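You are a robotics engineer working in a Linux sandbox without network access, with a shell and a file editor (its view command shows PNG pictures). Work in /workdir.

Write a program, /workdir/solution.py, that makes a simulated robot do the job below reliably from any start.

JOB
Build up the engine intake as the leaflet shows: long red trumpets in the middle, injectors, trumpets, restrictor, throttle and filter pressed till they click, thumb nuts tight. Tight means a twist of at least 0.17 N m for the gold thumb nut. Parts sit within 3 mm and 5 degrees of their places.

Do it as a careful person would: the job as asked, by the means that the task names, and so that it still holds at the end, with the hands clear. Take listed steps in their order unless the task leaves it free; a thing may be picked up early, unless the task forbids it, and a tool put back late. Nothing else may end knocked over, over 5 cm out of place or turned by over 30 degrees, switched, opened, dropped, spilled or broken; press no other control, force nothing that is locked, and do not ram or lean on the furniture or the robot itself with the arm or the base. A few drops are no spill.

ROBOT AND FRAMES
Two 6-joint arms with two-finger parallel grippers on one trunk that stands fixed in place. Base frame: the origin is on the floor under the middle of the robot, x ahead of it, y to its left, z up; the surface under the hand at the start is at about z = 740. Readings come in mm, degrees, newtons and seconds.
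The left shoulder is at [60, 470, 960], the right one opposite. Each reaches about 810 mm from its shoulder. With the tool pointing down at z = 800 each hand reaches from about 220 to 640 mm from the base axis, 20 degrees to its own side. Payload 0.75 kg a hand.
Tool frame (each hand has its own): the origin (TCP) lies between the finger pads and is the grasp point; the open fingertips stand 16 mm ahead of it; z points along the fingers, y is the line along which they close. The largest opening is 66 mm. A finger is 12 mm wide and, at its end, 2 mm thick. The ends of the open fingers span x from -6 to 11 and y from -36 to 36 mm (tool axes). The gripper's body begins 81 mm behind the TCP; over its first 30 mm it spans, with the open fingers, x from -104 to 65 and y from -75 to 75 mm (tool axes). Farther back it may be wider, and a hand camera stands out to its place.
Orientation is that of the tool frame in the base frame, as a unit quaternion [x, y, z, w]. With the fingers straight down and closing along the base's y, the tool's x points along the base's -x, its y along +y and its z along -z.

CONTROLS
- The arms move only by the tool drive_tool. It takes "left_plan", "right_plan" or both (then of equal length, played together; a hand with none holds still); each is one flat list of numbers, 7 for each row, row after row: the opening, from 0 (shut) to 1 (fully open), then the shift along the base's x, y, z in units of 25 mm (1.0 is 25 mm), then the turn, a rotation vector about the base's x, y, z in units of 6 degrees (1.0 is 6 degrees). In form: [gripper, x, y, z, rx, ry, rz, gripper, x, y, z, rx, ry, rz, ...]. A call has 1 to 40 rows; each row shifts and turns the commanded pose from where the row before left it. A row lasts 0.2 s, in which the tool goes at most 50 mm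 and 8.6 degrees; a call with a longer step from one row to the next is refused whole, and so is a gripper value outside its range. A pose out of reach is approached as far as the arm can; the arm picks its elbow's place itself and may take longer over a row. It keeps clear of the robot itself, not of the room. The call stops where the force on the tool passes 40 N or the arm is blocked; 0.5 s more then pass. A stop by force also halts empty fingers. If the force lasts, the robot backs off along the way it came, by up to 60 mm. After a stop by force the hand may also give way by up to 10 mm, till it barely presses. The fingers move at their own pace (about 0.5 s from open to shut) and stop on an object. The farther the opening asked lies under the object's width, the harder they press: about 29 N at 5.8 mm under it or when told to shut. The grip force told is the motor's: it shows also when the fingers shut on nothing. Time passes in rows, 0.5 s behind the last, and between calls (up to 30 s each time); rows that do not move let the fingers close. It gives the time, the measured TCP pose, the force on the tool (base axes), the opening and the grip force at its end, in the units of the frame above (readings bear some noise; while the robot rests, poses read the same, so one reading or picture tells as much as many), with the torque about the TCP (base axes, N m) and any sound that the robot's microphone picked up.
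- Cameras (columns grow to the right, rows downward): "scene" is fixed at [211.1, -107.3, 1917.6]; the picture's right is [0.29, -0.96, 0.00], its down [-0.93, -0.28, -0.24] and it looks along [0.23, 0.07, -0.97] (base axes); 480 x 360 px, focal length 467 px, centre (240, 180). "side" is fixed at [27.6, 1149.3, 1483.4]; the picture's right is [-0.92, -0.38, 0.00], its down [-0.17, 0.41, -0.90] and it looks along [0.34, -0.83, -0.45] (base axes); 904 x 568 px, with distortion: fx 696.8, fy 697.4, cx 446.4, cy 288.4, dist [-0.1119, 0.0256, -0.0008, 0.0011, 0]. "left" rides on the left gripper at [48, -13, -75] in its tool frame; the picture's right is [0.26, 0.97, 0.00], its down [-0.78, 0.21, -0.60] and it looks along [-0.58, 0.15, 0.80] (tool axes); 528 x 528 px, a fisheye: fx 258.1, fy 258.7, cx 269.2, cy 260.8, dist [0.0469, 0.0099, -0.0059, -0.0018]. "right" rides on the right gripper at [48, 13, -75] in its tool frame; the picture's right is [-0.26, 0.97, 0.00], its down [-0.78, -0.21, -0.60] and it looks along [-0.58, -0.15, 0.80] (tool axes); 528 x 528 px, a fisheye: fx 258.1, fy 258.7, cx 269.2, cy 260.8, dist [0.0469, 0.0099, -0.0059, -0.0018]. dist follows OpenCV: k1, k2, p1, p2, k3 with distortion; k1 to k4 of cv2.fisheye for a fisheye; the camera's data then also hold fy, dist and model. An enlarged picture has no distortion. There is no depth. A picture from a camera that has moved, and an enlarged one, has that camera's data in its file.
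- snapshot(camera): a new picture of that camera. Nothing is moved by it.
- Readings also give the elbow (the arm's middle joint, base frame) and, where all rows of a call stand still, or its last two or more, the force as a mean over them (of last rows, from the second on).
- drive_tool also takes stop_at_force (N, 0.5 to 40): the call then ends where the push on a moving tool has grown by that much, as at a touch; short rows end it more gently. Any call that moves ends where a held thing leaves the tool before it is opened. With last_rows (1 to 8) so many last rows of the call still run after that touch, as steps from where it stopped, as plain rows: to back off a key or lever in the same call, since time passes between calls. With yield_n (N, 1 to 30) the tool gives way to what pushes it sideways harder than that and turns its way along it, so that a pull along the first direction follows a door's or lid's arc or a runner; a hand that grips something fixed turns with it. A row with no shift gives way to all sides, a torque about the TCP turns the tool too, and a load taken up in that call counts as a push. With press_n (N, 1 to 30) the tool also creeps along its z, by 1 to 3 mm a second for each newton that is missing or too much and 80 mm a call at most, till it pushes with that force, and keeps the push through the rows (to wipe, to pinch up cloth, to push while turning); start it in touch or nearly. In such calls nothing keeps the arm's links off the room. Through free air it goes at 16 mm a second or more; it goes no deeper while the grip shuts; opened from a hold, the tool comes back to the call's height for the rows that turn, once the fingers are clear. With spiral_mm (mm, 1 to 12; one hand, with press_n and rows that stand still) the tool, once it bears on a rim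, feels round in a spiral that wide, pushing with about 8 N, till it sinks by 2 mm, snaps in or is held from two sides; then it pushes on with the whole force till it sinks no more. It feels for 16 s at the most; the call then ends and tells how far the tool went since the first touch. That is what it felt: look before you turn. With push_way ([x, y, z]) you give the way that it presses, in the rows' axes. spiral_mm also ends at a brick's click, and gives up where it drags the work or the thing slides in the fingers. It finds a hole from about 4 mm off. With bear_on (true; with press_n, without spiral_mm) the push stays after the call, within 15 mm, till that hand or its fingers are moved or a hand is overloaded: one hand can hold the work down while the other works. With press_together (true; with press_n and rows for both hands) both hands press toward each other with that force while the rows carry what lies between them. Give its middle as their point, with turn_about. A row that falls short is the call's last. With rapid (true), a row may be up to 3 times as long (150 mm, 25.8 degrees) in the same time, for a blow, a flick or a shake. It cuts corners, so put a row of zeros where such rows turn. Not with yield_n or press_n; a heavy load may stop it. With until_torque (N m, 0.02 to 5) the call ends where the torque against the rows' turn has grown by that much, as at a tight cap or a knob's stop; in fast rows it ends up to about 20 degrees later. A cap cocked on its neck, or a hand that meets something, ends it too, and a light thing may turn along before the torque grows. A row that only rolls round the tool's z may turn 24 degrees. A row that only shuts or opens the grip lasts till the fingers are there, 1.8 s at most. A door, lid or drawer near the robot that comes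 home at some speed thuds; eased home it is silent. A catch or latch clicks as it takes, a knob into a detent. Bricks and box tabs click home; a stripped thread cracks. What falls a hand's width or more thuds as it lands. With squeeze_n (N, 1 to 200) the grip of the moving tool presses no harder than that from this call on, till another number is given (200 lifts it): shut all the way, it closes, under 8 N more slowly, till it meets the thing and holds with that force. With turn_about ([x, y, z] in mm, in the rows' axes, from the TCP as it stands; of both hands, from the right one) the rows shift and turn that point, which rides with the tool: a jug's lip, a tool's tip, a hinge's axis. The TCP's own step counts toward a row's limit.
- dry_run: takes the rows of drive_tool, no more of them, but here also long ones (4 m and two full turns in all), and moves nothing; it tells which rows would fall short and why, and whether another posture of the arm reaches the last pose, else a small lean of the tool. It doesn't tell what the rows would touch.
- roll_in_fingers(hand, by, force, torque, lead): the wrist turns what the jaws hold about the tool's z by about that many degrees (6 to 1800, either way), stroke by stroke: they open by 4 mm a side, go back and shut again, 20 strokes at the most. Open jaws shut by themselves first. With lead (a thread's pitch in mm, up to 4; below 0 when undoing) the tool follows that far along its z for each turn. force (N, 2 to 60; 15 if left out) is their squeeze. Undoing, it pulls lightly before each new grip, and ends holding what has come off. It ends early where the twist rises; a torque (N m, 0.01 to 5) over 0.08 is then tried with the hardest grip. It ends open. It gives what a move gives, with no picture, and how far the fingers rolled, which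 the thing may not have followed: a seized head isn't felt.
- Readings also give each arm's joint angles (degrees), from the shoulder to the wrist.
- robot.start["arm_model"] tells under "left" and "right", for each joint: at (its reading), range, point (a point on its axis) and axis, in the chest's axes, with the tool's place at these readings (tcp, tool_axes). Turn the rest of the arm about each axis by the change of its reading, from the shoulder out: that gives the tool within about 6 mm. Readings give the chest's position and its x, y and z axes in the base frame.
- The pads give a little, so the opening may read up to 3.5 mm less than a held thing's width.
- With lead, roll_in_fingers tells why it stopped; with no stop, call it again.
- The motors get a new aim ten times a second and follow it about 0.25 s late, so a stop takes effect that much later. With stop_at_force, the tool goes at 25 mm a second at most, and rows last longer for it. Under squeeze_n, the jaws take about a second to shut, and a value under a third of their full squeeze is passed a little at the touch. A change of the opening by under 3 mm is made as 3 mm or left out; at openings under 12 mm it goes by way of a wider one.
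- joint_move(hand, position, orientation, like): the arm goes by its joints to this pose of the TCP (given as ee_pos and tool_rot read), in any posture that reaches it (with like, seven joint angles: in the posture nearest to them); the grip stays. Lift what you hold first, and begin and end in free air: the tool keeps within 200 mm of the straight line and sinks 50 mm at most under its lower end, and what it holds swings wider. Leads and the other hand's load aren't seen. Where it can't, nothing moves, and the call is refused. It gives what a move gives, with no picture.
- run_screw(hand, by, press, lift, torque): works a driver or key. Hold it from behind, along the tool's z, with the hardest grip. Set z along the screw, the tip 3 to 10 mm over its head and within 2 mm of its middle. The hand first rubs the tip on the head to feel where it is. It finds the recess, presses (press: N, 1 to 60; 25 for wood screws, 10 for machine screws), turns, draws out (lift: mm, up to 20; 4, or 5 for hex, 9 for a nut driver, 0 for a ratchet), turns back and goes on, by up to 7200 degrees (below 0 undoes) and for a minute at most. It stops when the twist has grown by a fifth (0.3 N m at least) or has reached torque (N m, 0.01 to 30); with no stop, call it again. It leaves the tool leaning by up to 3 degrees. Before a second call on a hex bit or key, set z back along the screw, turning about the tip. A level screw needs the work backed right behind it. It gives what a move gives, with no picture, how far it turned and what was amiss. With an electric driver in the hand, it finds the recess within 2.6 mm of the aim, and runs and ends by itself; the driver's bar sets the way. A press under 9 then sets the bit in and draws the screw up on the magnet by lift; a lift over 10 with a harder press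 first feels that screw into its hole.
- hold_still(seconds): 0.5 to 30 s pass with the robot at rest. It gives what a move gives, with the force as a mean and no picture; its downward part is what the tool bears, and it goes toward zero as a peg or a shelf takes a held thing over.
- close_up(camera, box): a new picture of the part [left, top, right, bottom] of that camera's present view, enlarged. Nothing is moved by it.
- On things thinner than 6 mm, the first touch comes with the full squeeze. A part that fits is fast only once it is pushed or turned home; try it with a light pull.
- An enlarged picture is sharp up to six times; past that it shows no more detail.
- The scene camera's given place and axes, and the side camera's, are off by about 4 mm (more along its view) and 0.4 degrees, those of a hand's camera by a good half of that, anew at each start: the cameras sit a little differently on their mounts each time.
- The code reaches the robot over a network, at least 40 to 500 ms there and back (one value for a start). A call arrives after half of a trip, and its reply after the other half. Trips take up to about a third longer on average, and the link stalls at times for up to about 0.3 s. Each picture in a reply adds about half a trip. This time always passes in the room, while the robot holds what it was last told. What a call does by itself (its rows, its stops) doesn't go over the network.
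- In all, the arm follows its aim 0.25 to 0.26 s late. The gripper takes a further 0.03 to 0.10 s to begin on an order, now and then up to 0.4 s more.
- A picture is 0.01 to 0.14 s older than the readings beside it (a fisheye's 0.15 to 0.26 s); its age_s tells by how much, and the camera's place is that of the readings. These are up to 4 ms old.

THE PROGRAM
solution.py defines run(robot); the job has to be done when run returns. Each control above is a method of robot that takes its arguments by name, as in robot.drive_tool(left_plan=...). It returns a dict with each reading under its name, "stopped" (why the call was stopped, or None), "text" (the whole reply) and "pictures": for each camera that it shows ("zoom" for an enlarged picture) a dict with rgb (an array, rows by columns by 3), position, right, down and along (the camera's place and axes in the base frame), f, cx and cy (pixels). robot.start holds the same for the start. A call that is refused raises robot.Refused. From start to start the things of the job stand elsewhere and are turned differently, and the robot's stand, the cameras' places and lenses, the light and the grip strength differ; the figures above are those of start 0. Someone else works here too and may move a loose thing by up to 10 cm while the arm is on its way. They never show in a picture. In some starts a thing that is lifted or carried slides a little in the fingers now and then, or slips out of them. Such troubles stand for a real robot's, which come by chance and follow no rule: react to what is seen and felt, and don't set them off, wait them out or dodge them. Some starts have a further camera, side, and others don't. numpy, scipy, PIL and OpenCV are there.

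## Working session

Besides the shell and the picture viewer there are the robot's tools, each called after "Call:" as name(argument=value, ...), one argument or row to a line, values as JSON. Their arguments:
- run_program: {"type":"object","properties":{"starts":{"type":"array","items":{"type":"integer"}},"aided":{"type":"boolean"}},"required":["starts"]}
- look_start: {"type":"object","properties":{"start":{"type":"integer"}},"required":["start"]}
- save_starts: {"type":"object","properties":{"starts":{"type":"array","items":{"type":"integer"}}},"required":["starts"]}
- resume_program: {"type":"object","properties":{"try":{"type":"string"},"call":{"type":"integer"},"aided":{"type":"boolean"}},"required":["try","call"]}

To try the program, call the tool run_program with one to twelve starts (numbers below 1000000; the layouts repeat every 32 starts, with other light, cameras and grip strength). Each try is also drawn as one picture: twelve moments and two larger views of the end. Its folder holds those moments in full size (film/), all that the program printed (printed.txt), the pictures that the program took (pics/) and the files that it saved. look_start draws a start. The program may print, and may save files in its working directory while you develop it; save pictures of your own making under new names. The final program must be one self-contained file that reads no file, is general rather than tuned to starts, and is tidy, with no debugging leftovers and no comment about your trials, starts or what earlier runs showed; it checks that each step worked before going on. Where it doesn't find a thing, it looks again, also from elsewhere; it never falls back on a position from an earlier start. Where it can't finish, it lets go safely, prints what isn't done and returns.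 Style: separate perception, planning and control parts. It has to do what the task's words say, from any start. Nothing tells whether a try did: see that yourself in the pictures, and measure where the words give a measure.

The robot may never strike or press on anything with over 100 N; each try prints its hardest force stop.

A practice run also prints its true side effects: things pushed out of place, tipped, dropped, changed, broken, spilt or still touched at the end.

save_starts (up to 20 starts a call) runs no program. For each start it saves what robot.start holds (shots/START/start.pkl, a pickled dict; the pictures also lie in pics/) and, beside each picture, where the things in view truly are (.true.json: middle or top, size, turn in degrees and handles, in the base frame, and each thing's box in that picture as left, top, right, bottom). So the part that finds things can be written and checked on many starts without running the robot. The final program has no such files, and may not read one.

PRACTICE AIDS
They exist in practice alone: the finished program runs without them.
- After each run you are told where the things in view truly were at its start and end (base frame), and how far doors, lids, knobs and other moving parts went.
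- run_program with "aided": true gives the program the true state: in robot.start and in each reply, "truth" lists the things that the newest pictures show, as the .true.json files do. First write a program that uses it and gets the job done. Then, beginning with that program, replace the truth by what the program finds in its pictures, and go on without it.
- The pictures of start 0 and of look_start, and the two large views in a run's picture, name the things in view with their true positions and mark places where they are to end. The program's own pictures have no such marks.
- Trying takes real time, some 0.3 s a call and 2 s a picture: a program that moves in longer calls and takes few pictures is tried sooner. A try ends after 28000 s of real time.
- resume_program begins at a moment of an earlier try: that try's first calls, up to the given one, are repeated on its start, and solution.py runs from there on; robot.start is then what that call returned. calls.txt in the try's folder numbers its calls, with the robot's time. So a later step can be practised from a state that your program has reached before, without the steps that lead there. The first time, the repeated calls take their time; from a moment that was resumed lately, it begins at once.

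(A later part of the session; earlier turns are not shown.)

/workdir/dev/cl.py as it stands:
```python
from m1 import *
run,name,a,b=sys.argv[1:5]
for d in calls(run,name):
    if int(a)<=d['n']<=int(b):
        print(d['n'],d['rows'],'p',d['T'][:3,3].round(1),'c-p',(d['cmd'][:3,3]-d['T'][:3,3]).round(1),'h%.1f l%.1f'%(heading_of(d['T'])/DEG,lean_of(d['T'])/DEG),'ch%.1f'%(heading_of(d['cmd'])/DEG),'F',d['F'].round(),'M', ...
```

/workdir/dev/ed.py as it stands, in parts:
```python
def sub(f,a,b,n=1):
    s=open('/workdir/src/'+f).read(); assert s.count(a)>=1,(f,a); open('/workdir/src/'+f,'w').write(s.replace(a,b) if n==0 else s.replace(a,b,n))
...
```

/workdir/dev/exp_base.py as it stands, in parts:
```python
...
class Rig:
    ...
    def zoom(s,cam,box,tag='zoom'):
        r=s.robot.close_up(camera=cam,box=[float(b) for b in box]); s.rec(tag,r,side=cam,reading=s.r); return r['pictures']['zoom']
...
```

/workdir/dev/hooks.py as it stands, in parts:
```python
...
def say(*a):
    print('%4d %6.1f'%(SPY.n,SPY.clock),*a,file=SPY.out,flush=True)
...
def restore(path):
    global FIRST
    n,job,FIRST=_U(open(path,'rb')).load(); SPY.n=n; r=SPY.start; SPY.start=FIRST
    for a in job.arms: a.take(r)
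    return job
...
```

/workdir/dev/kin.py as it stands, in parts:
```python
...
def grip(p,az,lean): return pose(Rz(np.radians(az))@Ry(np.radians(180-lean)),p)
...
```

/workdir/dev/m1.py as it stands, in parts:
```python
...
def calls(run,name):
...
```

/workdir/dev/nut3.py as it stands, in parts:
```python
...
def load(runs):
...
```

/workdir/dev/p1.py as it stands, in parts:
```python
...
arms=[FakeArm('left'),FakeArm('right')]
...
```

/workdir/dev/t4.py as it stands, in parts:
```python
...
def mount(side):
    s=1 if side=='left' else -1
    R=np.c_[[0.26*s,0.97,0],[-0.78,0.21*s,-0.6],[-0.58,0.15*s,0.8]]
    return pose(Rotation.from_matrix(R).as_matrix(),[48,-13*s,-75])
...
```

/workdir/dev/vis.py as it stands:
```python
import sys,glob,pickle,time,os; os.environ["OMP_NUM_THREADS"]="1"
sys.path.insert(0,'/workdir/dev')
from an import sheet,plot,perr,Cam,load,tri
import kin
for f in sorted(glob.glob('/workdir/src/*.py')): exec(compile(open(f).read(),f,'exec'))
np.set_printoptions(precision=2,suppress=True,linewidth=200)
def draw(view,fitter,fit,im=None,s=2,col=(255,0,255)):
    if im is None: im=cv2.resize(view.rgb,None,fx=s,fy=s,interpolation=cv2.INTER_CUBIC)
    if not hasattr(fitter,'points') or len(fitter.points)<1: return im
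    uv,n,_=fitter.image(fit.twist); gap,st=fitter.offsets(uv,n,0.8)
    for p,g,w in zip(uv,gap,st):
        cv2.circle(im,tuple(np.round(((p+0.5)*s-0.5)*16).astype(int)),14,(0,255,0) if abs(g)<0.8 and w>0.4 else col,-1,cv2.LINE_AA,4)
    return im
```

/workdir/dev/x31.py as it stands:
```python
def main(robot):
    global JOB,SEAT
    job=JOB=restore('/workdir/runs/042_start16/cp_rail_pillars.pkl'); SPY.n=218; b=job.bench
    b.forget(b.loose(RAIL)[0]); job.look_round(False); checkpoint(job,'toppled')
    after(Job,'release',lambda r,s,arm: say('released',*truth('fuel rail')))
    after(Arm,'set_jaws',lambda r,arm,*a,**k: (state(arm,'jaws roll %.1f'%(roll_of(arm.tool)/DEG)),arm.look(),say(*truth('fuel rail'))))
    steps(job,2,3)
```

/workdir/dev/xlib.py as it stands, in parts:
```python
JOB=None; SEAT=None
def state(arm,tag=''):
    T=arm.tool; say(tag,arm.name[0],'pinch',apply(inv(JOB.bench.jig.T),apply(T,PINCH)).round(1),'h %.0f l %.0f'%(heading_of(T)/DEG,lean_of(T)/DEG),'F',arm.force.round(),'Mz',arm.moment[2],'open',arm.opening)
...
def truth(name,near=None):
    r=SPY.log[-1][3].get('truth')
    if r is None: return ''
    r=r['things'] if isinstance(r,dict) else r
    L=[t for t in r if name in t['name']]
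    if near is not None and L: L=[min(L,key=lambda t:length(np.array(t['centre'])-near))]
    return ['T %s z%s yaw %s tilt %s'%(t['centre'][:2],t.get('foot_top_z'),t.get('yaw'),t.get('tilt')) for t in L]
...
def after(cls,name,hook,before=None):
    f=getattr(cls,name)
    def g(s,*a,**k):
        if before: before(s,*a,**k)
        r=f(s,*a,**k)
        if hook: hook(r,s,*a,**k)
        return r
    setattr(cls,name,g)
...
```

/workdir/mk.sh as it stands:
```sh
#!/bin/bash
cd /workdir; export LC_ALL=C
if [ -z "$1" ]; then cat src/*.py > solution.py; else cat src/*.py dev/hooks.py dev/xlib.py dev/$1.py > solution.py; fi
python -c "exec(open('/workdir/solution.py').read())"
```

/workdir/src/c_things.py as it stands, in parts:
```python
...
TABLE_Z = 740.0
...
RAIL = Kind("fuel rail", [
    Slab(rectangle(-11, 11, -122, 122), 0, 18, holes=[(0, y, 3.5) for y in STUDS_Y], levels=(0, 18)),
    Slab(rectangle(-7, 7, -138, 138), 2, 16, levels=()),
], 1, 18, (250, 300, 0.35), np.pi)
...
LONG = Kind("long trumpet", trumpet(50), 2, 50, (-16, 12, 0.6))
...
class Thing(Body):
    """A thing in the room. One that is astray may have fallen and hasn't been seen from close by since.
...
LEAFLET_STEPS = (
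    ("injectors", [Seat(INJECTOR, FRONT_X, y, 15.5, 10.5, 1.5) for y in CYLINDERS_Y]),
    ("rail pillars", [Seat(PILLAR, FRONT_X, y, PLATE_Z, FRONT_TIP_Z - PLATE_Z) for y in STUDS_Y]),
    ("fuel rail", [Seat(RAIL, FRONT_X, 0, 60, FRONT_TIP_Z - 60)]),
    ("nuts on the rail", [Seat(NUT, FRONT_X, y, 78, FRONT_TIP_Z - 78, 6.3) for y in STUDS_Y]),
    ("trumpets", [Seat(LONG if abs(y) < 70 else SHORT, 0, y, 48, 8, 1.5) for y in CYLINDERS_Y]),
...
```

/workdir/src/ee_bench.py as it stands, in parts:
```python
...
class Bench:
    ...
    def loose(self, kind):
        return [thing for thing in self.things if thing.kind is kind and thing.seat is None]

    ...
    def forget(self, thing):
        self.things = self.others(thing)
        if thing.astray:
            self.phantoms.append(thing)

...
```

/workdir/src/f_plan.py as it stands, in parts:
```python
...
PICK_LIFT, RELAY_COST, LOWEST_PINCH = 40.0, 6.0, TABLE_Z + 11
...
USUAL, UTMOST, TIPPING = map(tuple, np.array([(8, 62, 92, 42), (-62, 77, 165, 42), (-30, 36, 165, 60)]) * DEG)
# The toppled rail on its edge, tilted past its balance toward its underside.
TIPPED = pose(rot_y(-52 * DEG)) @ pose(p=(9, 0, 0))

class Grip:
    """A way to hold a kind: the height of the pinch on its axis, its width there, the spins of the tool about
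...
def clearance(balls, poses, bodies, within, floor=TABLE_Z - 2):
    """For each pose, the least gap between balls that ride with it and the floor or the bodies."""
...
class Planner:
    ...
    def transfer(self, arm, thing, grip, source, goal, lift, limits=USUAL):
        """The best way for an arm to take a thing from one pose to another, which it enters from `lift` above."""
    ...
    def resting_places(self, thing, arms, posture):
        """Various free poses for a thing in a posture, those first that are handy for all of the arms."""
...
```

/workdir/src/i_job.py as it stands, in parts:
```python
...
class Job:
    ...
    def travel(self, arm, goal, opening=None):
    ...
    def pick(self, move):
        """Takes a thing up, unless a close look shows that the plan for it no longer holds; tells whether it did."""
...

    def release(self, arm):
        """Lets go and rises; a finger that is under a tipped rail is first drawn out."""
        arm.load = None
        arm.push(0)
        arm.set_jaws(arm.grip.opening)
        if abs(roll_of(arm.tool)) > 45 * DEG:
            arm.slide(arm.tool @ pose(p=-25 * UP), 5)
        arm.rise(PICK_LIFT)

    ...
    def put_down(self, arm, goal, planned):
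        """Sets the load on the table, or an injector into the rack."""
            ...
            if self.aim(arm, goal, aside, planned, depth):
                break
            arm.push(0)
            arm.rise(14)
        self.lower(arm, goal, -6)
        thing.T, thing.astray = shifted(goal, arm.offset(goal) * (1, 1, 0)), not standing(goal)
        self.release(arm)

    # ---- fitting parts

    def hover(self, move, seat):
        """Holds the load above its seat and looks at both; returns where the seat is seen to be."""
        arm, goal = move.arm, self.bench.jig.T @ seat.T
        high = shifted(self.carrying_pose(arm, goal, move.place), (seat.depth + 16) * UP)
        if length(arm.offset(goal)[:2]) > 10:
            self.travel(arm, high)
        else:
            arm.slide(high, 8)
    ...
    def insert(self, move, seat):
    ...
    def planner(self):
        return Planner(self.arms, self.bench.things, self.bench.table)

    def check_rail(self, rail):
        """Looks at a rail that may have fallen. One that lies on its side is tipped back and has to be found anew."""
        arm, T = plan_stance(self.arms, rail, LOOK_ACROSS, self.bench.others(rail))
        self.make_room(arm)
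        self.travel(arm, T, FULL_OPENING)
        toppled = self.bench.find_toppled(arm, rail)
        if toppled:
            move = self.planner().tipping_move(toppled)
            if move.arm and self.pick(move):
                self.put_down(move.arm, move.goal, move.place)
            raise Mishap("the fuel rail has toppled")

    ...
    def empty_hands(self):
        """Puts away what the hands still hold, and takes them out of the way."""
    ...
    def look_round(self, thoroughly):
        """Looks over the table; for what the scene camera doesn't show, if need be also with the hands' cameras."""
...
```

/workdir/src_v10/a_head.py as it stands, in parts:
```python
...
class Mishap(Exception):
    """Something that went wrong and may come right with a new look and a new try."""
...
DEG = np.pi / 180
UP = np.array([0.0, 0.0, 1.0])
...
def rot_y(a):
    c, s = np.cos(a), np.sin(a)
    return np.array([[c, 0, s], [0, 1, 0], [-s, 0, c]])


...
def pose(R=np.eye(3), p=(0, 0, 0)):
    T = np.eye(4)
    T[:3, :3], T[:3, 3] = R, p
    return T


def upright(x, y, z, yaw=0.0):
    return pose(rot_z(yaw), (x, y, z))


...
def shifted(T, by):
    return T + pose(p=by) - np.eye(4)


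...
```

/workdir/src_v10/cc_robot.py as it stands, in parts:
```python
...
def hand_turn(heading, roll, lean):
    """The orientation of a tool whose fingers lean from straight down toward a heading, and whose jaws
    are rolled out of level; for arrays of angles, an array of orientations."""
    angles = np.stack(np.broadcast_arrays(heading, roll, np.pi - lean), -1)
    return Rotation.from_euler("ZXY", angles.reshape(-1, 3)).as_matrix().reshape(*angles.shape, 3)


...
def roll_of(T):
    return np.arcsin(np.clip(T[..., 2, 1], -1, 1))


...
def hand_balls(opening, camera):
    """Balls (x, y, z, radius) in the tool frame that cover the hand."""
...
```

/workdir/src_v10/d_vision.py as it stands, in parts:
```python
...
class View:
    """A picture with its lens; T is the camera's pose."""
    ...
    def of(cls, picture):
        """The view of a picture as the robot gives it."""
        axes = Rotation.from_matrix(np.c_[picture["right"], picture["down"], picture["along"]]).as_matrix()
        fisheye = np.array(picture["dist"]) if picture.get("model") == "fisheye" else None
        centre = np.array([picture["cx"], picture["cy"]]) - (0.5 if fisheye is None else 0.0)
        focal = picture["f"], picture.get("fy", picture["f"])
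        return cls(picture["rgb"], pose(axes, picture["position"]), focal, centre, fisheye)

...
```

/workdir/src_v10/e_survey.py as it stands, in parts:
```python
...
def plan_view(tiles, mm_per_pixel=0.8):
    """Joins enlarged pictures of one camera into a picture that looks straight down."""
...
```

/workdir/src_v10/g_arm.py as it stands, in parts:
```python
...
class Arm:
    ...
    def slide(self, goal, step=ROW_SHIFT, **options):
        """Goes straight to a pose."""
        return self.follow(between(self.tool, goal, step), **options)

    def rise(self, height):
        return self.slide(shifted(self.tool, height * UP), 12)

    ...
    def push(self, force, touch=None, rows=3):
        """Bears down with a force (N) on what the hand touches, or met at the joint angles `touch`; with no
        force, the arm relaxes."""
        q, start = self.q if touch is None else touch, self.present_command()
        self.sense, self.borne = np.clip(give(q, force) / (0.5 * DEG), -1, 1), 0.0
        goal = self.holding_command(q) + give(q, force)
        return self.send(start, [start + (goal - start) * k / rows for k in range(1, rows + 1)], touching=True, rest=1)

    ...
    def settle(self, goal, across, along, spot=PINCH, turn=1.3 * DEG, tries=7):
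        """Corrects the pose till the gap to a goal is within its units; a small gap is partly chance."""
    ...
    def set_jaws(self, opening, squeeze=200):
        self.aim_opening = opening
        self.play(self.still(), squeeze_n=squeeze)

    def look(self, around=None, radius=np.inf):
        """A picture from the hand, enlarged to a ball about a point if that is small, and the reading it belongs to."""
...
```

Call:
resume_program(
  try="042_start16",
  call=218,
  aided=true,
)

```text
start 16: the program ran to its end; ended at 801 s after 262 calls; force stops 1, the hardest at 40 N; side effects: none; picture: runs/045_start16/film.png
truly, at the start (base frame, mm): rail pillar middle [584.0, 296.0, 763.0], turned -123.0 degrees; rail pillar middle [648.0, 321.0, 763.0], turned -77.0 degrees; fuel rail middle [283.0, 77.0, 749.0], turned -89.0 degrees; plenum cover middle [519.0, 493.0, 778.0], turned -19.0 degrees; fuel injector middle [352.0, 244.0, 773.0], turned -87.0 degrees; fuel injector middle [355.0, 189.0, 773.0], turned -87.0 degrees; fuel injector middle [358.0, 134.0, 773.0], turned -87.0 degrees; fuel injector middle [361.0, 79.0, 773.0], turned -87.0 degrees; gold thumb nut middle [281.0, 324.0, 746.0], turned -51.0 degrees; gold thumb nut middle [254.0, 277.0, 746.0], turned -64.0 degrees; short intake trumpet middle [351.0, 9.0, 758.0], turned -91.0 degrees; long intake trumpet middle [282.0, -149.0, 765.0], turned -123.0 degrees; long intake trumpet middle [452.0, -59.0, 765.0], turned -123.0 degrees; short intake trumpet middle [348.0, -255.0, 758.0], turned -115.0 degrees; gold thumb nut middle [503.0, 280.0, 746.0], turned -63.0 degrees; gold thumb nut middle [405.0, 368.0, 746.0], turned -62.0 degrees
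truly, at the end (base frame, mm): rail pillar middle [427.0, 44.0, 777.0], turned -174.0 degrees; rail pillar middle [427.0, 185.0, 777.0], turned -137.0 degrees; fuel rail middle [427.0, 115.0, 809.0], turned -90.0 degrees; plenum cover middle [519.0, 493.0, 778.0], turned -19.0 degrees; fuel injector middle [423.0, 10.0, 782.0], turned -92.0 degrees; fuel injector middle [423.0, 220.0, 782.0], turned -91.0 degrees; fuel injector middle [423.0, 80.0, 782.0], turned -91.0 degrees; fuel injector middle [423.0, 150.0, 782.0], turned -90.0 degrees; gold thumb nut middle [281.0, 324.0, 746.0], turned -51.0 degrees; gold thumb nut middle [254.0, 277.0, 746.0], turned -64.0 degrees; short intake trumpet middle [366.0, 8.0, 758.0], turned -91.0 degrees; long intake trumpet middle [282.0, -149.0, 765.0], turned -123.0 degrees; long intake trumpet middle [452.0, -59.0, 765.0], turned -123.0 degrees; short intake trumpet middle [348.0, -255.0, 758.0], turned -115.0 degrees; gold thumb nut middle [503.0, 280.0, 746.0], turned -63.0 degrees; gold thumb nut middle [405.0, 368.0, 746.0], turned -62.0 degrees
251 MISHAP the fuel rail has toppled
283 MISHAP the fuel rail has toppled
308 MISHAP the fuel rail has left the fingers
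346 MISHAP the fuel rail has toppled
done 3 clock 801.3
real 518s
```

```bash
cd /workdir; sed "s/{'fuel.*}//; s/array//g; s/  */ /g; s/('plenum cover[^)]*)[^)]*)),//; s/('short trumpet[^)]*)[^)]*))//" runs/045_start16/log.txt | grep -v "fit jig\|=====" | cut -c1-150 | head -120
```

```text
 227 0.0 SURVEY [('fuel rail', ([251., 94., 749.]), ([-0., 0., 1.])),  ]
 228 375.9 CHECKPOINT toppled
 228 375.9 PRESSPLAN left -40 10
 230 382.3 fit fuel_rail sup 0.31 n 300 [-1.87 0.41 -0.04 0. -0. -0.14] 0.5s
 230 382.3 fit fuel_rail sup 0.92 n 283 [-1.49 -0.79 0.48 -0.05 -0.09 -0.09] 0.4s
 230 382.3 fit mix sup 0.07 n 51 [-0.03 0.04 0.05 -0. -0. 0. ] 0.0s
 230 382.3 TIPPLAN 14.1 right pick h80 l20 r15 place h0 r52 [ 470. -354. 747.]
 233 400.9 fit fuel_rail sup 0.95 n 207 [ 0.09 -0.3 0.33 -0.02 -0.01 0.08] 0.5s
 236 405.6 jaws roll 15.5 r pinch [-250.2 -27.9 19.4] h 80 l 20 F [ 0. -1. 6.] Mz 0.08 open 17.8
 237 405.6 T [254.0, 88.0] z[740.0, 766.0] yaw -101.0 tilt 75
 239 407.9 fit fuel_rail sup 0.79 n 379 [-0.05 -0.08 2.1 -0.57 -0.76 -0.67] 0.8s
 239 407.9 load [-1.3 0.7 -2.3] tilt 14.7 open 17.8 T [252.0, 88.0] z[783.0, 809.0] yaw -100.0 tilt 75
 241 414.2 fit fuel_rail sup 0.88 n 440 [-0.01 -0.44 -0.65 -3.73 -0.09 0.06] 0.7s
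 241 414.2 load [-1. 0.4 -1.7] tilt 48.1 open 17.8 T [470.0, -370.0] z[754.0, 784.0] yaw -180.0 tilt 38
 244 419.3 hover r pinch [ -29.6 -489.8 25.1] h 3 l 22 F [ -0. 1. -10.] Mz -0.14 open 17.8
 245 421.4 AIM True
 246 423.3 ! {} row 7 (right hand): the force on the tool passed its limit at 40 N (the readings are from after the stop); CMD=MEAS []
 246 423.3 down [ 8.7 -2.7 8.4]
 248 426.2 jaws roll 57.8 r pinch [ -24.8 -492.5 25.5] h 1 l 22 F [-1. 0. -6.] Mz -0.04 open 26.8
 249 426.2 T [480.0, -356.0] z[740.0, 762.0] yaw 179.0 tilt 90
 251 430.6 released T [480.0, -356.0] z[740.0, 762.0] yaw 179.0 tilt 90
 251 430.6 MISHAP the fuel rail has toppled
 261 435.7 SURVEY [ , ('fuel rail', ([ 477., -348., 749.]), ([-0., 0., 1.]))]
 261 435.7 PRESSPLAN right 59 20
 263 449.1 fit fuel_rail sup 0.63 n 336 [ 0.92 -2.24 -5.63 -0.11 0.09 0.15] 0.6s
 263 449.1 fit fuel_rail sup 0.90 n 318 [-1.62 1.2 0.16 0.14 0.12 0.14] 0.5s
 263 449.1 fit mix sup 0.86 n 48 [-0.07 0.1 0.03 0. 0. 0. ] 0.1s
 263 449.1 TIPPLAN 13.4 right pick h-1 l10 r-0 place h0 r52 [ 470. -354. 747.]
 265 456.9 fit fuel_rail sup 0.76 n 342 [ 0.71 0.23 0.3 0.14 0.17 -0.26] 0.5s
 268 461.6 jaws roll -0.4 r pinch [ -23.8 -470.7 19.7] h -1 l 10 F [-5. -1. 4.] Mz 0.03 open 17.8
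 269 461.6 T [480.0, -355.0] z[740.0, 762.0] yaw 179.0 tilt 90
 271 463.7 fit fuel_rail sup 0.78 n 372 [-0.03 0.49 -0.06 -0.07 -0.44 -0.08] 0.6s
 271 463.7 load [0.6 0.7 0.1] tilt 0.6 open 17.8 T [478.0, -356.0] z[783.0, 806.0] yaw 179.0 tilt 90
 273 468.7 fit fuel_rail sup 0.78 n 374 [-0.11 -0.05 -0.18 0.14 0.01 -0.03] 0.6s
 273 468.7 load [0.8 0.6 0.3] tilt 51.8 open 17.8 T [472.0, -371.0] z[755.0, 784.0] yaw -180.0 tilt 38
 276 473.7 hover r pinch [ -28.6 -492. 26.3] h 1 l 11 F [-3. 0. -0.] Mz -0.01 open 17.8
 277 475.8 AIM True
 278 477.7 down [5.4 0.9 0.6]
 280 480.9 jaws roll 53.7 r pinch [ -26.3 -490.9 19. ] h 0 l 11 F [ 2. -1. -4.] Mz 0.11 open 26.9
 281 480.9 T [477.0, -371.0] z[740.0, 765.0] yaw 180.0 tilt 24
 283 485.1 released T [477.0, -376.0] z[740.0, 758.0] yaw 180.0 tilt 0
 283 485.1 MISHAP the fuel rail has toppled
 293 490.2 SURVEY [ , ('fuel rail', ([ 475., -366., 749.]), ([-0., -0., 1.]))]
 293 490.2 PRESSPLAN right 60 20
 295 503.6 fit fuel_rail sup 0.90 n 323 [ 3.55 1.67 0.04 0.11 -0.11 0.08] 0.5s
 295 503.6 fit fuel_rail sup 0.34 n 324 [ 5.44 2.31 -0.14 0.02 0. 0.09] 0.5s
 295 503.6 PLAN 9.3 right lean 10 pick -0 place 105 l10 r0 h12 relay [ 475. -366.] [320. -60. 740.]
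 297 510.5 fit fuel_rail sup 0.67 n 354 [ 2.93 1.54 0.26 -0.04 -0.07 -0.09] 0.6s
 304 520.4 jaws roll 0.4 r pinch [ -25.9 -490.4 13. ] h -0 l 9 F [-5. -1. 2.] Mz 0.06 open 21.8
 305 520.4 T [477.0, -375.0] z[740.0, 758.0] yaw 180.0 tilt 0
 307 522.5 fit fuel_rail sup 0.89 n 436 [ 0.34 0.98 0.2 -2.2 -0.13 -0.24] 0.7s
 307 522.5 load [1. 0.7 0.4] tilt 1.9 open 21.8 T [478.0, -375.0] z[782.0, 802.0] yaw 180.0 tilt 0
 308 525.9 ! {} row 6 (right hand): the held thing left the tool; CMD=MEAS ['heard: thud']
 308 525.9 MISHAP the fuel rail has left the fingers
 310 528.8 jaws roll 0.5 r pinch [ -30. -423.2 108.8] h 20 l 10 F [ 4. 0. -4.] Mz -0.02 open 34.1
 311 528.8 T [481.0, -394.0] z[740.0, 762.0] yaw -176.0 tilt 90
 312 531.0 released T [481.0, -394.0] z[740.0, 762.0] yaw -176.0 tilt 90
 322 534.8 SURVEY [ , ('fuel rail', ([ 479., -387., 749.]), ([0., 0., 1.]))]
 322 534.8 PRESSPLAN right 64 20
 324 548.3 fit fuel_rail sup 0.60 n 338 [ 0.45 1.25 -6.54 0.08 -0.12 0.04] 0.5s
 324 548.3 fit fuel_rail sup 0.88 n 324 [-0.11 -2.65 -0.25 -0.18 0.01 0.03] 0.5s
 324 548.3 fit mix sup 0.85 n 50 [-0.03 0.14 0.06 -0. 0. 0. ] 0.0s
 324 548.3 TIPPLAN 14.0 right pick h4 l10 r-0 place h0 r52 [ 470. -354. 747.]
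 326 556.1 fit fuel_rail sup 0.72 n 342 [ 1.1 -0.29 0.94 0.07 0.16 -0.16] 0.5s
 329 560.8 jaws roll -0.2 r pinch [ -23.4 -509.6 19.7] h 4 l 10 F [-0. -1. 4.] Mz -0.09 open 17.8
 330 560.8 T [481.0, -394.0] z[740.0, 762.0] yaw -176.0 tilt 90
 332 562.9 fit fuel_rail sup 0.81 n 366 [-0.01 0.44 -0.31 -0.32 -0.07 -0.08] 0.6s
 332 562.9 load [-0.4 0.7 0.3] tilt 0.6 open 17.8 T [483.0, -393.0] z[784.0, 806.0] yaw -176.0 tilt 90
 334 567.9 fit fuel_rail sup 0.79 n 367 [-0.1 -0.04 -0.17 0.12 0.01 -0.03] 0.6s
 334 567.9 load [-0.3 0.6 0.5] tilt 51.7 open 17.8 T [473.0, -371.0] z[754.0, 783.0] yaw -180.0 tilt 38
 339 575.5 hover r pinch [ -31. -491.7 23.9] h 0 l 10 F [ 3. -0. -3.] Mz 0.09 open 17.8
 340 577.3 AIM True
 341 579.2 down [3.6 1.3 0.6]
 343 582.1 jaws roll 53.9 r pinch [ -29.8 -490.4 19.1] h 0 l 11 F [ 6. -1. -6.] Mz 0.06 open 26.9
 344 582.1 T [475.0, -371.0] z[740.0, 765.0] yaw -180.0 tilt 24
 346 586.5 released T [475.0, -375.0] z[740.0, 758.0] yaw 180.0 tilt 0
 346 586.5 MISHAP the fuel rail has toppled
 356 591.6 SURVEY [ , ('fuel rail', ([ 472., -365., 749.]), ([-0., -0., 1.]))]
 356 591.6 PRESSPLAN right 60 20
 358 604.9 fit fuel_rail sup 0.89 n 327 [ 3.47 1.87 -0.13 0.06 -0.1 -0.06] 0.5s
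 358 604.9 fit fuel_rail sup 0.33 n 324 [ 5.62 1.32 0.08 0.02 0.01 -0.06] 0.5s
 358 604.9 PLAN 11.3 right lean 15 pick -0 place 105 l15 r0 h12 relay [ 472. -365.] [320. -60. 740.]
 360 611.9 fit fuel_rail sup 0.67 n 357 [ 3.38 1.62 -0.27 -0.07 -0.05 -0.02] 0.6s
 363 616.7 jaws roll 0.1 r pinch [ -29.6 -490.2 11.6] h 0 l 15 F [-4. -0. 4.] Mz 0.01 open 21.8
 364 616.7 T [475.0, -374.0] z[740.0, 758.0] yaw 180.0 tilt 0
 366 618.8 fit fuel_rail sup 0.85 n 443 [ 0.82 0.57 0.2 -2.05 -0.53 0.01] 0.8s
 366 618.8 load [-1. 0.5 -0.2] tilt 2.0 open 21.8 T [477.0, -375.0] z[784.0, 804.0] yaw 179.0 tilt 1
 368 625.2 fit fuel_rail sup 0.88 n 455 [ 0.01 -0.1 -0.2 -0.68 -0.13 0.05] 0.8s
 368 625.2 load [-1. 0.4 -0. ] tilt 0.6 open 21.8 T [321.0, -67.0] z[755.0, 775.0] yaw -74.0 tilt 2
 371 630.4 hover r pinch [-181.4 -180.7 18.1] h 105 l 14 F [2. 2. 1.] Mz 0.11 open 21.8
 372 632.3 AIM True
 373 634.2 down [1.4 3.2 0.3]
 375 636.9 jaws roll 2.2 r pinch [-181.2 -179.8 12.2] h 105 l 15 F [ 4. 6. -4.] Mz 0.01 open 33.9
 376 636.9 T [323.0, -64.0] z[740.0, 758.0] yaw -75.0 tilt 0
 377 639.0 released T [323.0, -64.0] z[740.0, 758.0] yaw -75.0 tilt 0
 377 639.0 PLAN 0.9 left lean 20 pick -75 place -90 l20 r0 h12 final [321. -57.] [426. 122. 800.]
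 380 654.4 fit fuel_rail sup 0.94 n 337 [ 0.1 -0.36 -0.24 0.04 0.24 -0.18] 0.7s
 386 663.0 jaws roll -0.9 l pinch [-181.3 -179.3 12.2] h -75 l 20 F [-5. 10. 2.] Mz 0.04 open 21.8
 387 663.0 T [324.0, -64.0] z[740.0, 758.0] yaw -75.0 tilt 0
 389 665.1 fit fuel_rail sup 0.92 n 313 [ 1.12 1.41 0.62 0.23 0.06 -0.08] 0.8s
 389 665.1 load [-0.8 1.1 -0. ] tilt 0.5 open 21.8 T [326.0, -64.0] z[785.0, 805.0] yaw -75.0 tilt 0
 391 669.2 fit fuel_rail sup 0.82 n 312 [-0.25 0.08 0.62 0.19 0.42 -0.12] 0.9s
 391 669.2 load [-0.7 1.2 -0.7] tilt 0.7 open 21.8 T [427.0, 119.0] z[844.0, 862.0] yaw -90.0 tilt 0
 395 675.5 hover off [ 1.1 -0.3 34.7 -0.4 0.2 0.4] F [11. -8. -6.] open 21.8
 397 679.2 push 4 off [-0.3 -0.5 29. -0.3 -0.3 -0. ] F [-2. -0. 2.] open 21.8
 397 679.2 AIM False off [-0.3 -0.5 29. -0.3 -0.3 -0. ] F [-2. -0. 2.] open 21.8
 401 683.7 fit fuel_rail sup 0.91 n 311 [ 0.25 0.28 -0.92 -0.02 0.36 -0.14] 0.7s
 401 683.7 load [-0.7 1.4 0.3] tilt 0.3 open 21.8 T [427.0, 116.0] z[845.0, 864.0] yaw -90.0 tilt 0
 407 692.3 hover off [ 1.4 0.2 34.9 -0.3 0.5 0.1] F [-3. 3. -2.] open 21.8
 409 696.0 push 4 off [ 0.1 -0.4 28. -0.2 0.1 -0.3] F [ 2. -2. 4.] open 21.8
 409 696.0 AIM False off [ 0.1 -0.4 28. -0.2 0.1 -0.3] F [ 2. -2. 4.] open 21.8
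 413 700.6 fit fuel_rail sup 0.90 n 310 [ 0.02 0. 0.06 0.03 -0.4 0.08] 0.7s
 413 700.6 load [-0.7 1.4 0.2] tilt 0.5 open 21.8 T [428.0, 117.0] z[846.0, 867.0] yaw -89.0 tilt 1
 417 707.0 hover off [ 0.4 -0.6 34. -0.5 0.5 -0.1] F [ 2. -2. -1.] open 21.8
 419 710.5 push 4 off [-0. -0.3 28.8 -0.1 0.2 -0. ] F [ 4. -3. 6.] open 21.8
 419 710.5 AIM False off [-0. -0.3 28.8 -0.1 0.2 -0. ] F [ 4. -3. 6.] open 21.8
 423 715.0 fit fuel_rail sup 0.90 n 309 [ 0.07 0.02 -0.03 -0.04 0.38 -0.08] 0.9s
 423 715.0 load [-0.8 1.5 0.3] tilt 0.6 open 21.8 T [427.0, 117.0] z[845.0, 864.0] yaw -90.0 tilt 0
 428 722.6 hover off [ 1.2 1.2 35.8 -0.4 0.7 0.3] F [ 5. -4. -8.] open 21.8
 430 726.3 push 4 off [ 1. 2.1 30.4 -0.1 0.6 0.3] F [0. 0. 7.] open 21.8
```

```bash
cd /workdir; cat > tmp/e.py <<'E'
import sys; sys.path.insert(0,'/workdir/dev')
from ed import *
sub('f_plan.py','rot_y(-52 * DEG)','rot_y(-50 * DEG)')
sub('i_job.py','''    def release(self, arm):
        """Lets go and rises; a finger that is under a tipped rail is first drawn out."""
        arm.load = None
        arm.push(0)
        arm.set_jaws(arm.grip.opening)
        if abs(roll_of(arm.tool)) > 45 * DEG:
            arm.slide(arm.tool @ pose(p=-25 * UP), 5)
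''','''    def release(self, arm):
        arm.load = None
        arm.push(0)
        arm.set_jaws(arm.grip.opening)
''')
sub('i_job.py','''    # ---- fitting parts
''','''    def tip_over(self, arm, place):
        """Holds the load on its edge, past its balance, opens and draws the lower finger out from under it."""
        self.travel(arm, shifted(place, 16 * UP))
        arm.slide(shifted(place, 4 * UP), 5)
        arm.settle(place, 2.0, 1.2)
        arm.load = None
        arm.set_jaws(arm.grip.opening)
        arm.slide(arm.tool @ pose(p=-25 * UP), 5)
        arm.rise(PICK_LIFT)

    # ---- fitting parts
''')
sub('i_job.py','''                self.put_down(move.arm, move.goal, move.place)
            raise Mishap("the fuel rail has toppled")''','''                self.tip_over(move.arm, move.place)
            raise Mishap("the fuel rail has toppled")''')
E
python tmp/e.py; sed -i "s/    after(Job,'release',.*/    after(Job,'tip_over',lambda r,s,*a: (a[0].look(),say('tipped',*truth('fuel rail'))))/" dev/x31.py; ./mk.sh x31; diff -r src src_v10 | grep -c '^<'
```

```text
65
```

Call:
resume_program(
  try="042_start16",
  call=218,
  aided=true,
)

```text
start 16: the program ran to its end; ended at 537 s after 93 calls; force stops 0; side effects: none; picture: runs/046_start16/film.png
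truly, at the start (base frame, mm): rail pillar middle [584.0, 296.0, 763.0], turned -123.0 degrees; rail pillar middle [648.0, 321.0, 763.0], turned -77.0 degrees; fuel rail middle [283.0, 77.0, 749.0], turned -89.0 degrees; plenum cover middle [519.0, 493.0, 778.0], turned -19.0 degrees; fuel injector middle [352.0, 244.0, 773.0], turned -87.0 degrees; fuel injector middle [355.0, 189.0, 773.0], turned -87.0 degrees; fuel injector middle [358.0, 134.0, 773.0], turned -87.0 degrees; fuel injector middle [361.0, 79.0, 773.0], turned -87.0 degrees; gold thumb nut middle [281.0, 324.0, 746.0], turned -51.0 degrees; gold thumb nut middle [254.0, 277.0, 746.0], turned -64.0 degrees; short intake trumpet middle [351.0, 9.0, 758.0], turned -91.0 degrees; long intake trumpet middle [282.0, -149.0, 765.0], turned -123.0 degrees; long intake trumpet middle [452.0, -59.0, 765.0], turned -123.0 degrees; short intake trumpet middle [348.0, -255.0, 758.0], turned -115.0 degrees; gold thumb nut middle [503.0, 280.0, 746.0], turned -63.0 degrees; gold thumb nut middle [405.0, 368.0, 746.0], turned -62.0 degrees
truly, at the end (base frame, mm): rail pillar middle [427.0, 44.0, 777.0], turned -174.0 degrees; rail pillar middle [427.0, 185.0, 777.0], turned -137.0 degrees; fuel rail middle [427.0, 116.0, 809.0], turned -90.0 degrees; plenum cover middle [519.0, 493.0, 778.0], turned -19.0 degrees; fuel injector middle [423.0, 10.0, 782.0], turned -92.0 degrees; fuel injector middle [423.0, 220.0, 782.0], turned -91.0 degrees; fuel injector middle [423.0, 80.0, 782.0], turned -91.0 degrees; fuel injector middle [423.0, 150.0, 782.0], turned -90.0 degrees; gold thumb nut middle [281.0, 324.0, 746.0], turned -51.0 degrees; gold thumb nut middle [254.0, 277.0, 746.0], turned -64.0 degrees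; short intake trumpet middle [366.0, 8.0, 758.0], turned -91.0 degrees; long intake trumpet middle [282.0, -149.0, 765.0], turned -123.0 degrees; long intake trumpet middle [452.0, -59.0, 765.0], turned -123.0 degrees; short intake trumpet middle [348.0, -255.0, 758.0], turned -115.0 degrees; gold thumb nut middle [503.0, 280.0, 746.0], turned -63.0 degrees; gold thumb nut middle [405.0, 368.0, 746.0], turned -62.0 degrees
253 MISHAP the fuel rail has toppled
done 3 clock 537.3
real 194s
```

```bash
cd /workdir; grep "CHECKPOINT rail_pillars" runs/042_start5*/log.txt; cat > dev/x32.py <<'E'
def main(robot):
    global JOB,SEAT
    job=JOB=restore('/workdir/runs/042_start55/cp_rail_pillars.pkl'); b=job.bench; rng=np.random.default_rng(1); SEAT=LEAFLET_STEPS[2][1][0]
    after(Job,'tip_over',lambda r,s,*a: (a[0].look(),say('tipped',*truth('fuel rail'))))
    after(Arm,'set_jaws',lambda r,arm,*a,**k: state(arm,'jaws roll %.1f'%(roll_of(arm.tool)/DEG)))
    g=Grip(16,22,(-90,90),1.3,slack=7); lim=tuple(np.array((-16,16,165,66))*DEG)
    global TIPPING
    for k in range(4):
        rail=b.loose(RAIL)[0]; P=job.planner(); post=pose(rot_y(-59*DEG),(0,0,7))@pose(p=(11,0,0)); keep_=TIPPING; TIPPING=lim
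        ms=[P.transfer(a,rail,g,rail.T,T,PICK_LIFT,lim) for a in job.arms for T in P.resting_places(rail,(a,),post)]; TIPPING=keep_
        ms=sorted([m for m in ms if m.arm],key=lambda m:m.cost+rng.uniform(0,12))
        if not ms: say('no topple plan'); break
        m=ms[0]; say('#### TOPPLE',m.arm.name,m.goal[:3,3])
        if not job.pick(m): continue
        job.tip_over(m.arm,m.place); b.forget(rail)
        for j in range(3):
            job.look_round(False)
            try: job.check_rail(b.loose(RAIL)[0]); break
            except Mishap: pass
    job.empty_hands()
E
./mk.sh x32
```

```text
runs/042_start50/log.txt: 211  363.8 CHECKPOINT rail_pillars
runs/042_start55/log.txt: 197  370.7 CHECKPOINT rail_pillars
```

Call:
resume_program(
  try="042_start55",
  call=197,
  aided=true,
)

```text
start 55: the program ran to its end; ended at 453 s after 41 calls; force stops 3, the hardest at 40 N; side effects: intake rail is still touched; picture: runs/047_start55/film.png
truly, at the start (base frame, mm): rail pillar middle [607.0, 192.0, 763.0], turned -103.0 degrees; rail pillar middle [660.0, 268.0, 763.0], turned -90.0 degrees; fuel rail middle [355.0, 29.0, 749.0], turned -95.0 degrees; plenum cover middle [539.0, 399.0, 778.0], turned -17.0 degrees; fuel injector middle [414.0, 121.0, 773.0], turned -88.0 degrees; fuel injector middle [416.0, 66.0, 773.0], turned -88.0 degrees; fuel injector middle [418.0, 11.0, 773.0], turned -88.0 degrees; fuel injector middle [421.0, -44.0, 773.0], turned -88.0 degrees; gold thumb nut middle [370.0, 207.0, 746.0], turned -87.0 degrees; gold thumb nut middle [406.0, 266.0, 746.0], turned -66.0 degrees; short intake trumpet middle [536.0, -209.0, 758.0], turned -58.0 degrees; long intake trumpet middle [466.0, -308.0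, 765.0], turned -69.0 degrees; long intake trumpet middle [458.0, -126.0, 765.0], turned -81.0 degrees; short intake trumpet middle [493.0, -404.0, 758.0], turned -74.0 degrees; gold thumb nut middle [470.0, 223.0, 746.0], turned -101.0 degrees; gold thumb nut middle [536.0, 188.0, 746.0], turned -77.0 degrees
truly, at the end (base frame, mm): rail pillar middle [527.0, -55.0, 777.0], turned -117.0 degrees; rail pillar middle [527.0, 85.0, 777.0], turned -139.0 degrees; fuel rail middle [389.0, -326.0, 820.0], turned -90.0 degrees; plenum cover middle [539.0, 399.0, 778.0], turned -17.0 degrees; fuel injector middle [523.0, 120.0, 782.0], turned -90.0 degrees; fuel injector middle [523.0, 50.0, 782.0], turned -90.0 degrees; fuel injector middle [523.0, -20.0, 782.0], turned -90.0 degrees; fuel injector middle [523.0, -90.0, 782.0], turned -91.0 degrees; gold thumb nut middle [370.0, 207.0, 746.0], turned -87.0 degrees; gold thumb nut middle [406.0, 266.0, 746.0], turned -66.0 degrees; short intake trumpet middle [536.0, -209.0, 758.0], turned -58.0 degrees; long intake trumpet middle [471.0, -301.0, 765.0], turned -70.0 degrees; long intake trumpet middle [458.0, -126.0, 765.0], turned -81.0 degrees; short intake trumpet middle [493.0, -404.0, 758.0], turned -74.0 degrees; gold thumb nut middle [470.0, 223.0, 746.0], turned -101.0 degrees; gold thumb nut middle [536.0, 188.0, 746.0], turned -77.0 degrees
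238 MISHAP the right arm was stopped on its way
Traceback (most recent call last):
  File "solution.py", line 2292, in run
    try: main(SPY)
         ~~~~^^^^^
  File "solution.py", line 2381, in main
    job.tip_over(m.arm,m.place); b.forget(rail)
    ~~~~~~~~~~~~^^^^^^^^^^^^^^^
  File "solution.py", line 2328, in g
    r=f(s,*a,**k)
  File "solution.py", line 1950, in tip_over
    self.travel(arm, shifted(place, 16 * UP))
    ~~~~~~~~~~~^^^^^^^^^^^^^^^^^^^^^^^^^^^^^^
  File "solution.py", line 1853, in travel
    raise Mishap(f"the {arm.name} arm was stopped on its way")
<run_path>.Mishap: the right arm was stopped on its way

real 91s
```

```bash
cd /workdir; sed "s/{'fuel.*}//; s/array//g; s/  */ /g" runs/047_start55/log.txt | grep -v "fit jig\|=====\| load \|PRESSPLAN" | cut -c1-130 | head -100
```

```text
 197 0.0 #### TOPPLE right [ 344.33 -180. 756.43]
 200 387.0 fit fuel_rail sup 0.90 n 343 [-0.32 0.04 -0.64 -0.25 -0.19 -0. ] 0.6s
 204 393.2 jaws roll -0.2 r pinch [-249.5 13.9 16.5] h 85 l 9 F [ -9. -15. 2.] Mz -0.03 open 21.8
 206 395.1 fit fuel_rail sup 0.90 n 440 [ 0.46 -0.21 0.72 -0.77 0.02 0.08] 0.7s
 210 404.6 jaws roll 59.0 r pinch [-247.5 -191.2 23.8] h 89 l 9 F [6. 4. 1.] Mz 0.03 open 28.8
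 213 408.8 tipped T [336.0, -176.0] z[740.0, 758.0] yaw -91.0 tilt 0
 222 410.8 SURVEY [('fuel rail', ([ 335., -180., 749.]), ([-0., -0., 1.]))]
 224 423.7 fit fuel_rail sup 0.94 n 316 [ 0.67 0.27 -0.13 -0.05 -0.01 -0.06] 0.6s
 224 423.7 fit fuel_rail sup 0.47 n 285 [-3.71 3.73 -0.22 0. 0.02 -0.07] 0.4s
 224 423.7 #### TOPPLE right [ 374.33 -330. 756.43]
 226 430.9 fit fuel_rail sup 0.94 n 347 [ 0.67 0.34 0.03 0.06 -0.08 -0.16] 0.6s
 230 437.1 jaws roll -0.3 r pinch [-269.1 -192.3 15.5] h 89 l 5 F [ 7. 9. -0.] Mz -0.05 open 21.8
 232 439.0 fit fuel_rail sup 0.92 n 444 [ 0.41 0.37 0.46 -0.35 0.18 -0.03] 0.9s
 233 444.2 ! {} row 18 (right hand): the force on the tool passed its limit at 40 N (the readings are from after the stop); CMD=ME
 235 447.9 ! {} row 8 (right hand): the force on the tool passed its limit at 40 N (the readings are from after the stop); CMD=MEA
 237 451.6 ! {} row 8 (right hand): the force on the tool passed its limit at 40 N (the readings are from after the stop); CMD=MEA
 238 453.1 MISHAP the right arm was stopped on its way
 238 453.1 Traceback (most recent call last):
 File "solution.py", line 2292, in run
 try: main(SPY)
 ~~~~^^^^^
 File "solution.py", line 2381, in main
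 job.tip_over(m.arm,m.place); b.forget(rail)
 ~~~~~~~~~~~~^^^^^^^^^^^^^^^
 File "solution.py", line 2328, in g
 r=f(s,*a,**k)
 File "solution.py", line 1950, in tip_over
 self.travel(arm, shifted(place, 16 * UP))
 ~~~~~~~~~~~^^^^^^^^^^^^^^^^^^^^^^^^^^^^^^
 File "solution.py", line 1853, in travel
 raise Mishap(f"the {arm.name} arm was stopped on its way")
<run_path>.Mishap: the right arm was stopped on its way
```

```bash
cd /workdir; python dev/cl.py 047_start55 right 232 238 2>&1 | cut -c1-220 | head -20; ls runs/047_start55/film
```

```text
233 18 p [ 336.4  139.3 -164.6] c-p [0. 0. 0.] h92.8 l-0.1 ch92.8 F [6. 2. 0.] M [ 0.2  -0.55 -0.1 ] 21.8 row 18 (right hand): the force on the tool passed its limit
234 4 p [ 340.1  139.7 -136.3] c-p [2.3 0.7 8.2] h91.6 l-1.2 ch93.2 F [ 4.  1. -9.] M [-0.01 -0.31  0.01] 21.8 
235 8 p [ 335.   143.5 -165.7] c-p [0. 0. 0.] h94.1 l1.1 ch94.1 F [ 8.  2. -0.] M [ 0.22 -0.46 -0.08] 21.8 row 8 (right hand): the force on the tool passed its limit 
236 4 p [ 338.8  145.9 -137.1] c-p [1.4 0.8 7.9] h92.8 l0.0 ch94.7 F [ 13.   4. -10.] M [-0.11 -0.24  0.05] 21.8 
237 8 p [ 335.5  140.7 -165.4] c-p [0. 0. 0.] h95.1 l1.8 ch95.1 F [ 9.  3. -0.] M [ 0.3  -0.63 -0.11] 21.8 row 8 (right hand): the force on the tool passed its limit 
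238 4 p [ 340.2  141.1 -137.6] c-p [1.3 0.8 8.7] h92.9 l-0.2 ch95.3 F [ 16.   4. -10.] M [-0.11 -0.06 -0.01] 21.8 
00_0s.png
01_34s.png
02_64s.png
03_86s.png
04_113s.png
05_138s.png
06_173s.png
07_208s.png
08_268s.png
09_319s.png
10_400s.png
11_453s.png
```

View /workdir/runs/047_start55/film.png

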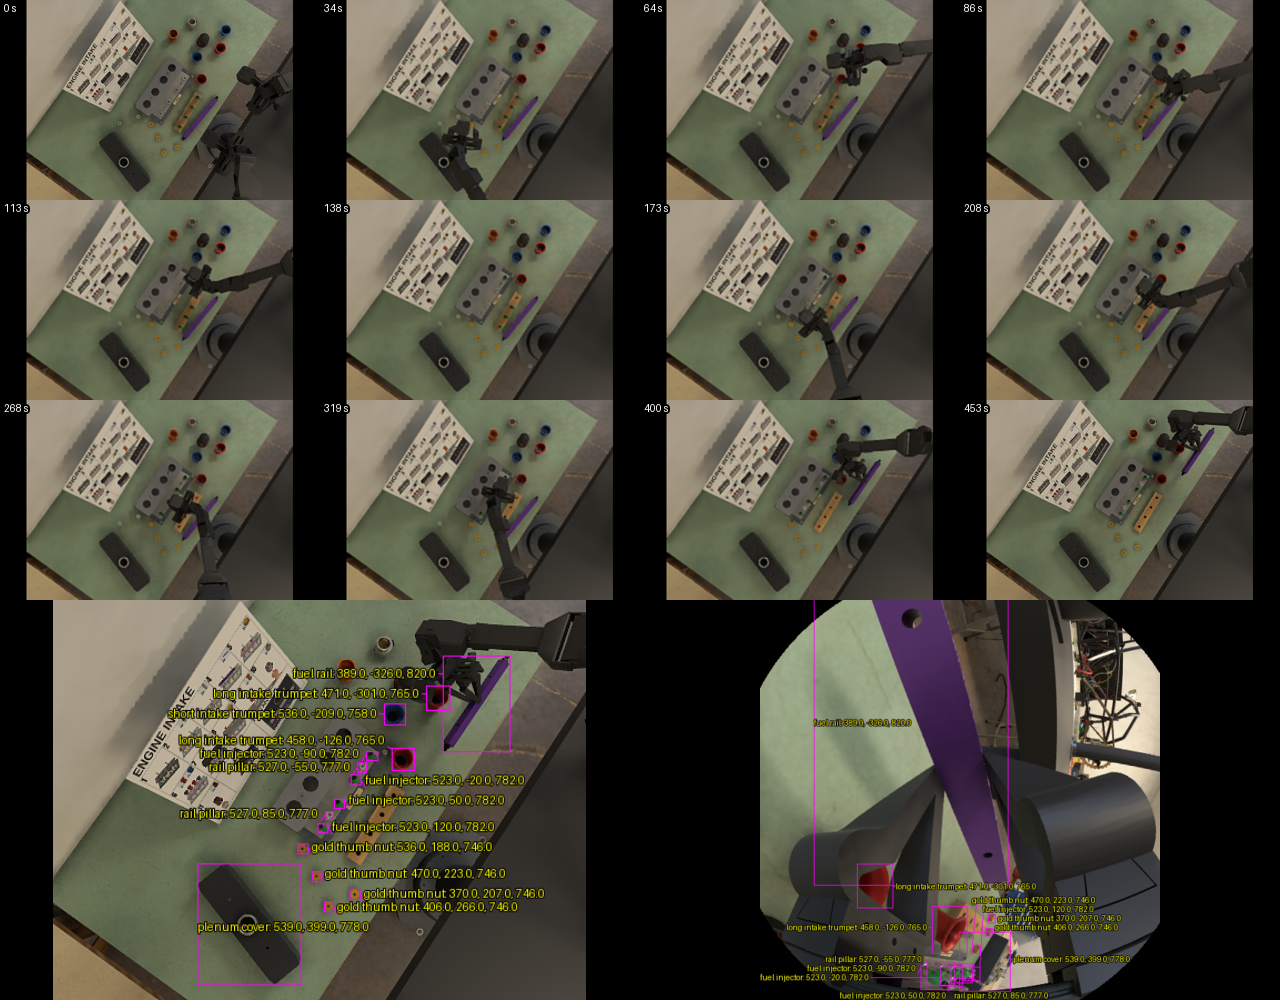

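```bash
cd /workdir; grep SURVEY runs/047_start55/log.txt | cut -c1-260; grep SURVEY runs/042_start55/log.txt | cut -c1-260 | head -3; cd dev; cat > p15.py <<'E'
from p1 import *
arm=arms[1]; g=Grip(16,22,(-90,90),1.3,slack=7)
t=Thing(LONG,upright(466,-308,TABLE_Z))
R=hand_turn(90*DEG,59*DEG,0.); 
for sgn in (1,-1):
  R=hand_turn(90*DEG,sgn*59*DEG,0.)
  for z in (765,780,795,810):
    T=pose(R,(396,-331,z)); balls=hand_balls(g.opening,arm.mount[:3,3])
    print(sgn,z,R[:,2].round(2),clearance(balls,T,[t],6.0))
E
python p15.py
```

```text
 222  410.8 SURVEY {'fuel ': 1, 'rack': 1, 'plenu': 1, 'injec': 0, 'short': 1, 'long ': 1, 'restr': 1, 'thumb': 4, 'air f': 1, 'throt': 1, 'pilla': 0} [('fuel rail', array([ 335., -180.,  749.]), array([-0., -0.,  1.]))]
  10    9.4 SURVEY {'fuel ': 1, 'rack': 1, 'plenu': 1, 'injec': 4, 'short': 2, 'long ': 2, 'restr': 1, 'thumb': 4, 'air f': 1, 'throt': 1, 'pilla': 2} []
1 765 [-0.86  0.   -0.52] [-17.88]
1 780 [-0.86  0.   -0.52] [-12.78]
1 795 [-0.86  0.   -0.52] [-11.29]
1 810 [-0.86  0.   -0.52] [0.48]
-1 765 [ 0.86  0.   -0.52] [0.95]
-1 780 [ 0.86  0.   -0.52] [6.]
-1 795 [ 0.86  0.   -0.52] [6.]
-1 810 [ 0.86  0.   -0.52] [6.]
```

```bash
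cd /workdir; python - <<'E'
import pickle
L=pickle.load(open('runs/047_start55/calls.pkl','rb'))
for n,name,kw,r in L:
    if 208<=n<=226: print(n,name,[ (k,len(v)//7) for k,v in kw.items() if 'plan' in k],r.get('clock'),r.get('right_ee_pos'),r.get('left_ee_pos'),r.get('stopped'))
E
python - <<'E'
import sys,os,glob,json; sys.path.insert(0,'/workdir/dev'); os.chdir('/workdir/dev')
from fl import *
P=sorted(glob.glob('/workdir/runs/047_start55/pics/*zoom.png'),key=lambda f:int(os.path.basename(f).split('_')[0]))
V=[]
for f in P:
    j=json.load(open(f[:-4]+'.json'))
    if j['position'][2]>1500: j['rgb']=cv2.imread(f)[...,::-1].copy(); V.append(View.of(j))
print(len(V)); cv2.imwrite('/workdir/tmp/a.png',cv2.resize(plan_view(V[-8:]).rgb[...,::-1],None,fx=.7,fy=.7,interpolation=cv2.INTER_AREA))
E
```

```text
208 drive_tool [('right_plan', 5)] 402.2 [355.8, -180.4, 757.2] [233.7, 677.6, 1086.0] None
209 drive_tool [('right_plan', 3)] 403.5 [357.7, -180.7, 755.7] [233.7, 677.5, 1086.0] None
210 drive_tool [('right_plan', 1)] 404.6 [357.7, -180.5, 755.8] [233.7, 677.5, 1086.0] None
211 drive_tool [('right_plan', 8)] 406.9 [377.7, -185.5, 766.5] [233.6, 677.4, 1086.0] None
212 drive_tool [('right_plan', 6)] 408.8 [377.9, -185.2, 808.2] [233.6, 677.4, 1086.1] None
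213 snapshot [] None None None None
214 drive_tool [('right_plan', 32)] 410.8 [369.4, -183.5, 978.4] [233.6, 677.3, 1086.1] None
215 close_up [] None None None None
216 close_up [] None None None None
217 close_up [] None None None None
218 close_up [] None None None None
219 close_up [] None None None None
220 close_up [] None None None None
221 close_up [] None None None None
222 close_up [] None None None None
223 drive_tool [('right_plan', 20)] 423.7 [335.1, -166.7, 810.3] [233.4, 677.1, 1086.3] None
224 snapshot [] None None None None
225 drive_tool [('right_plan', 17)] 430.9 [338.2, -170.8, 804.4] [233.8, 676.9, 1086.3] None
226 snapshot [] None None None None
8
```

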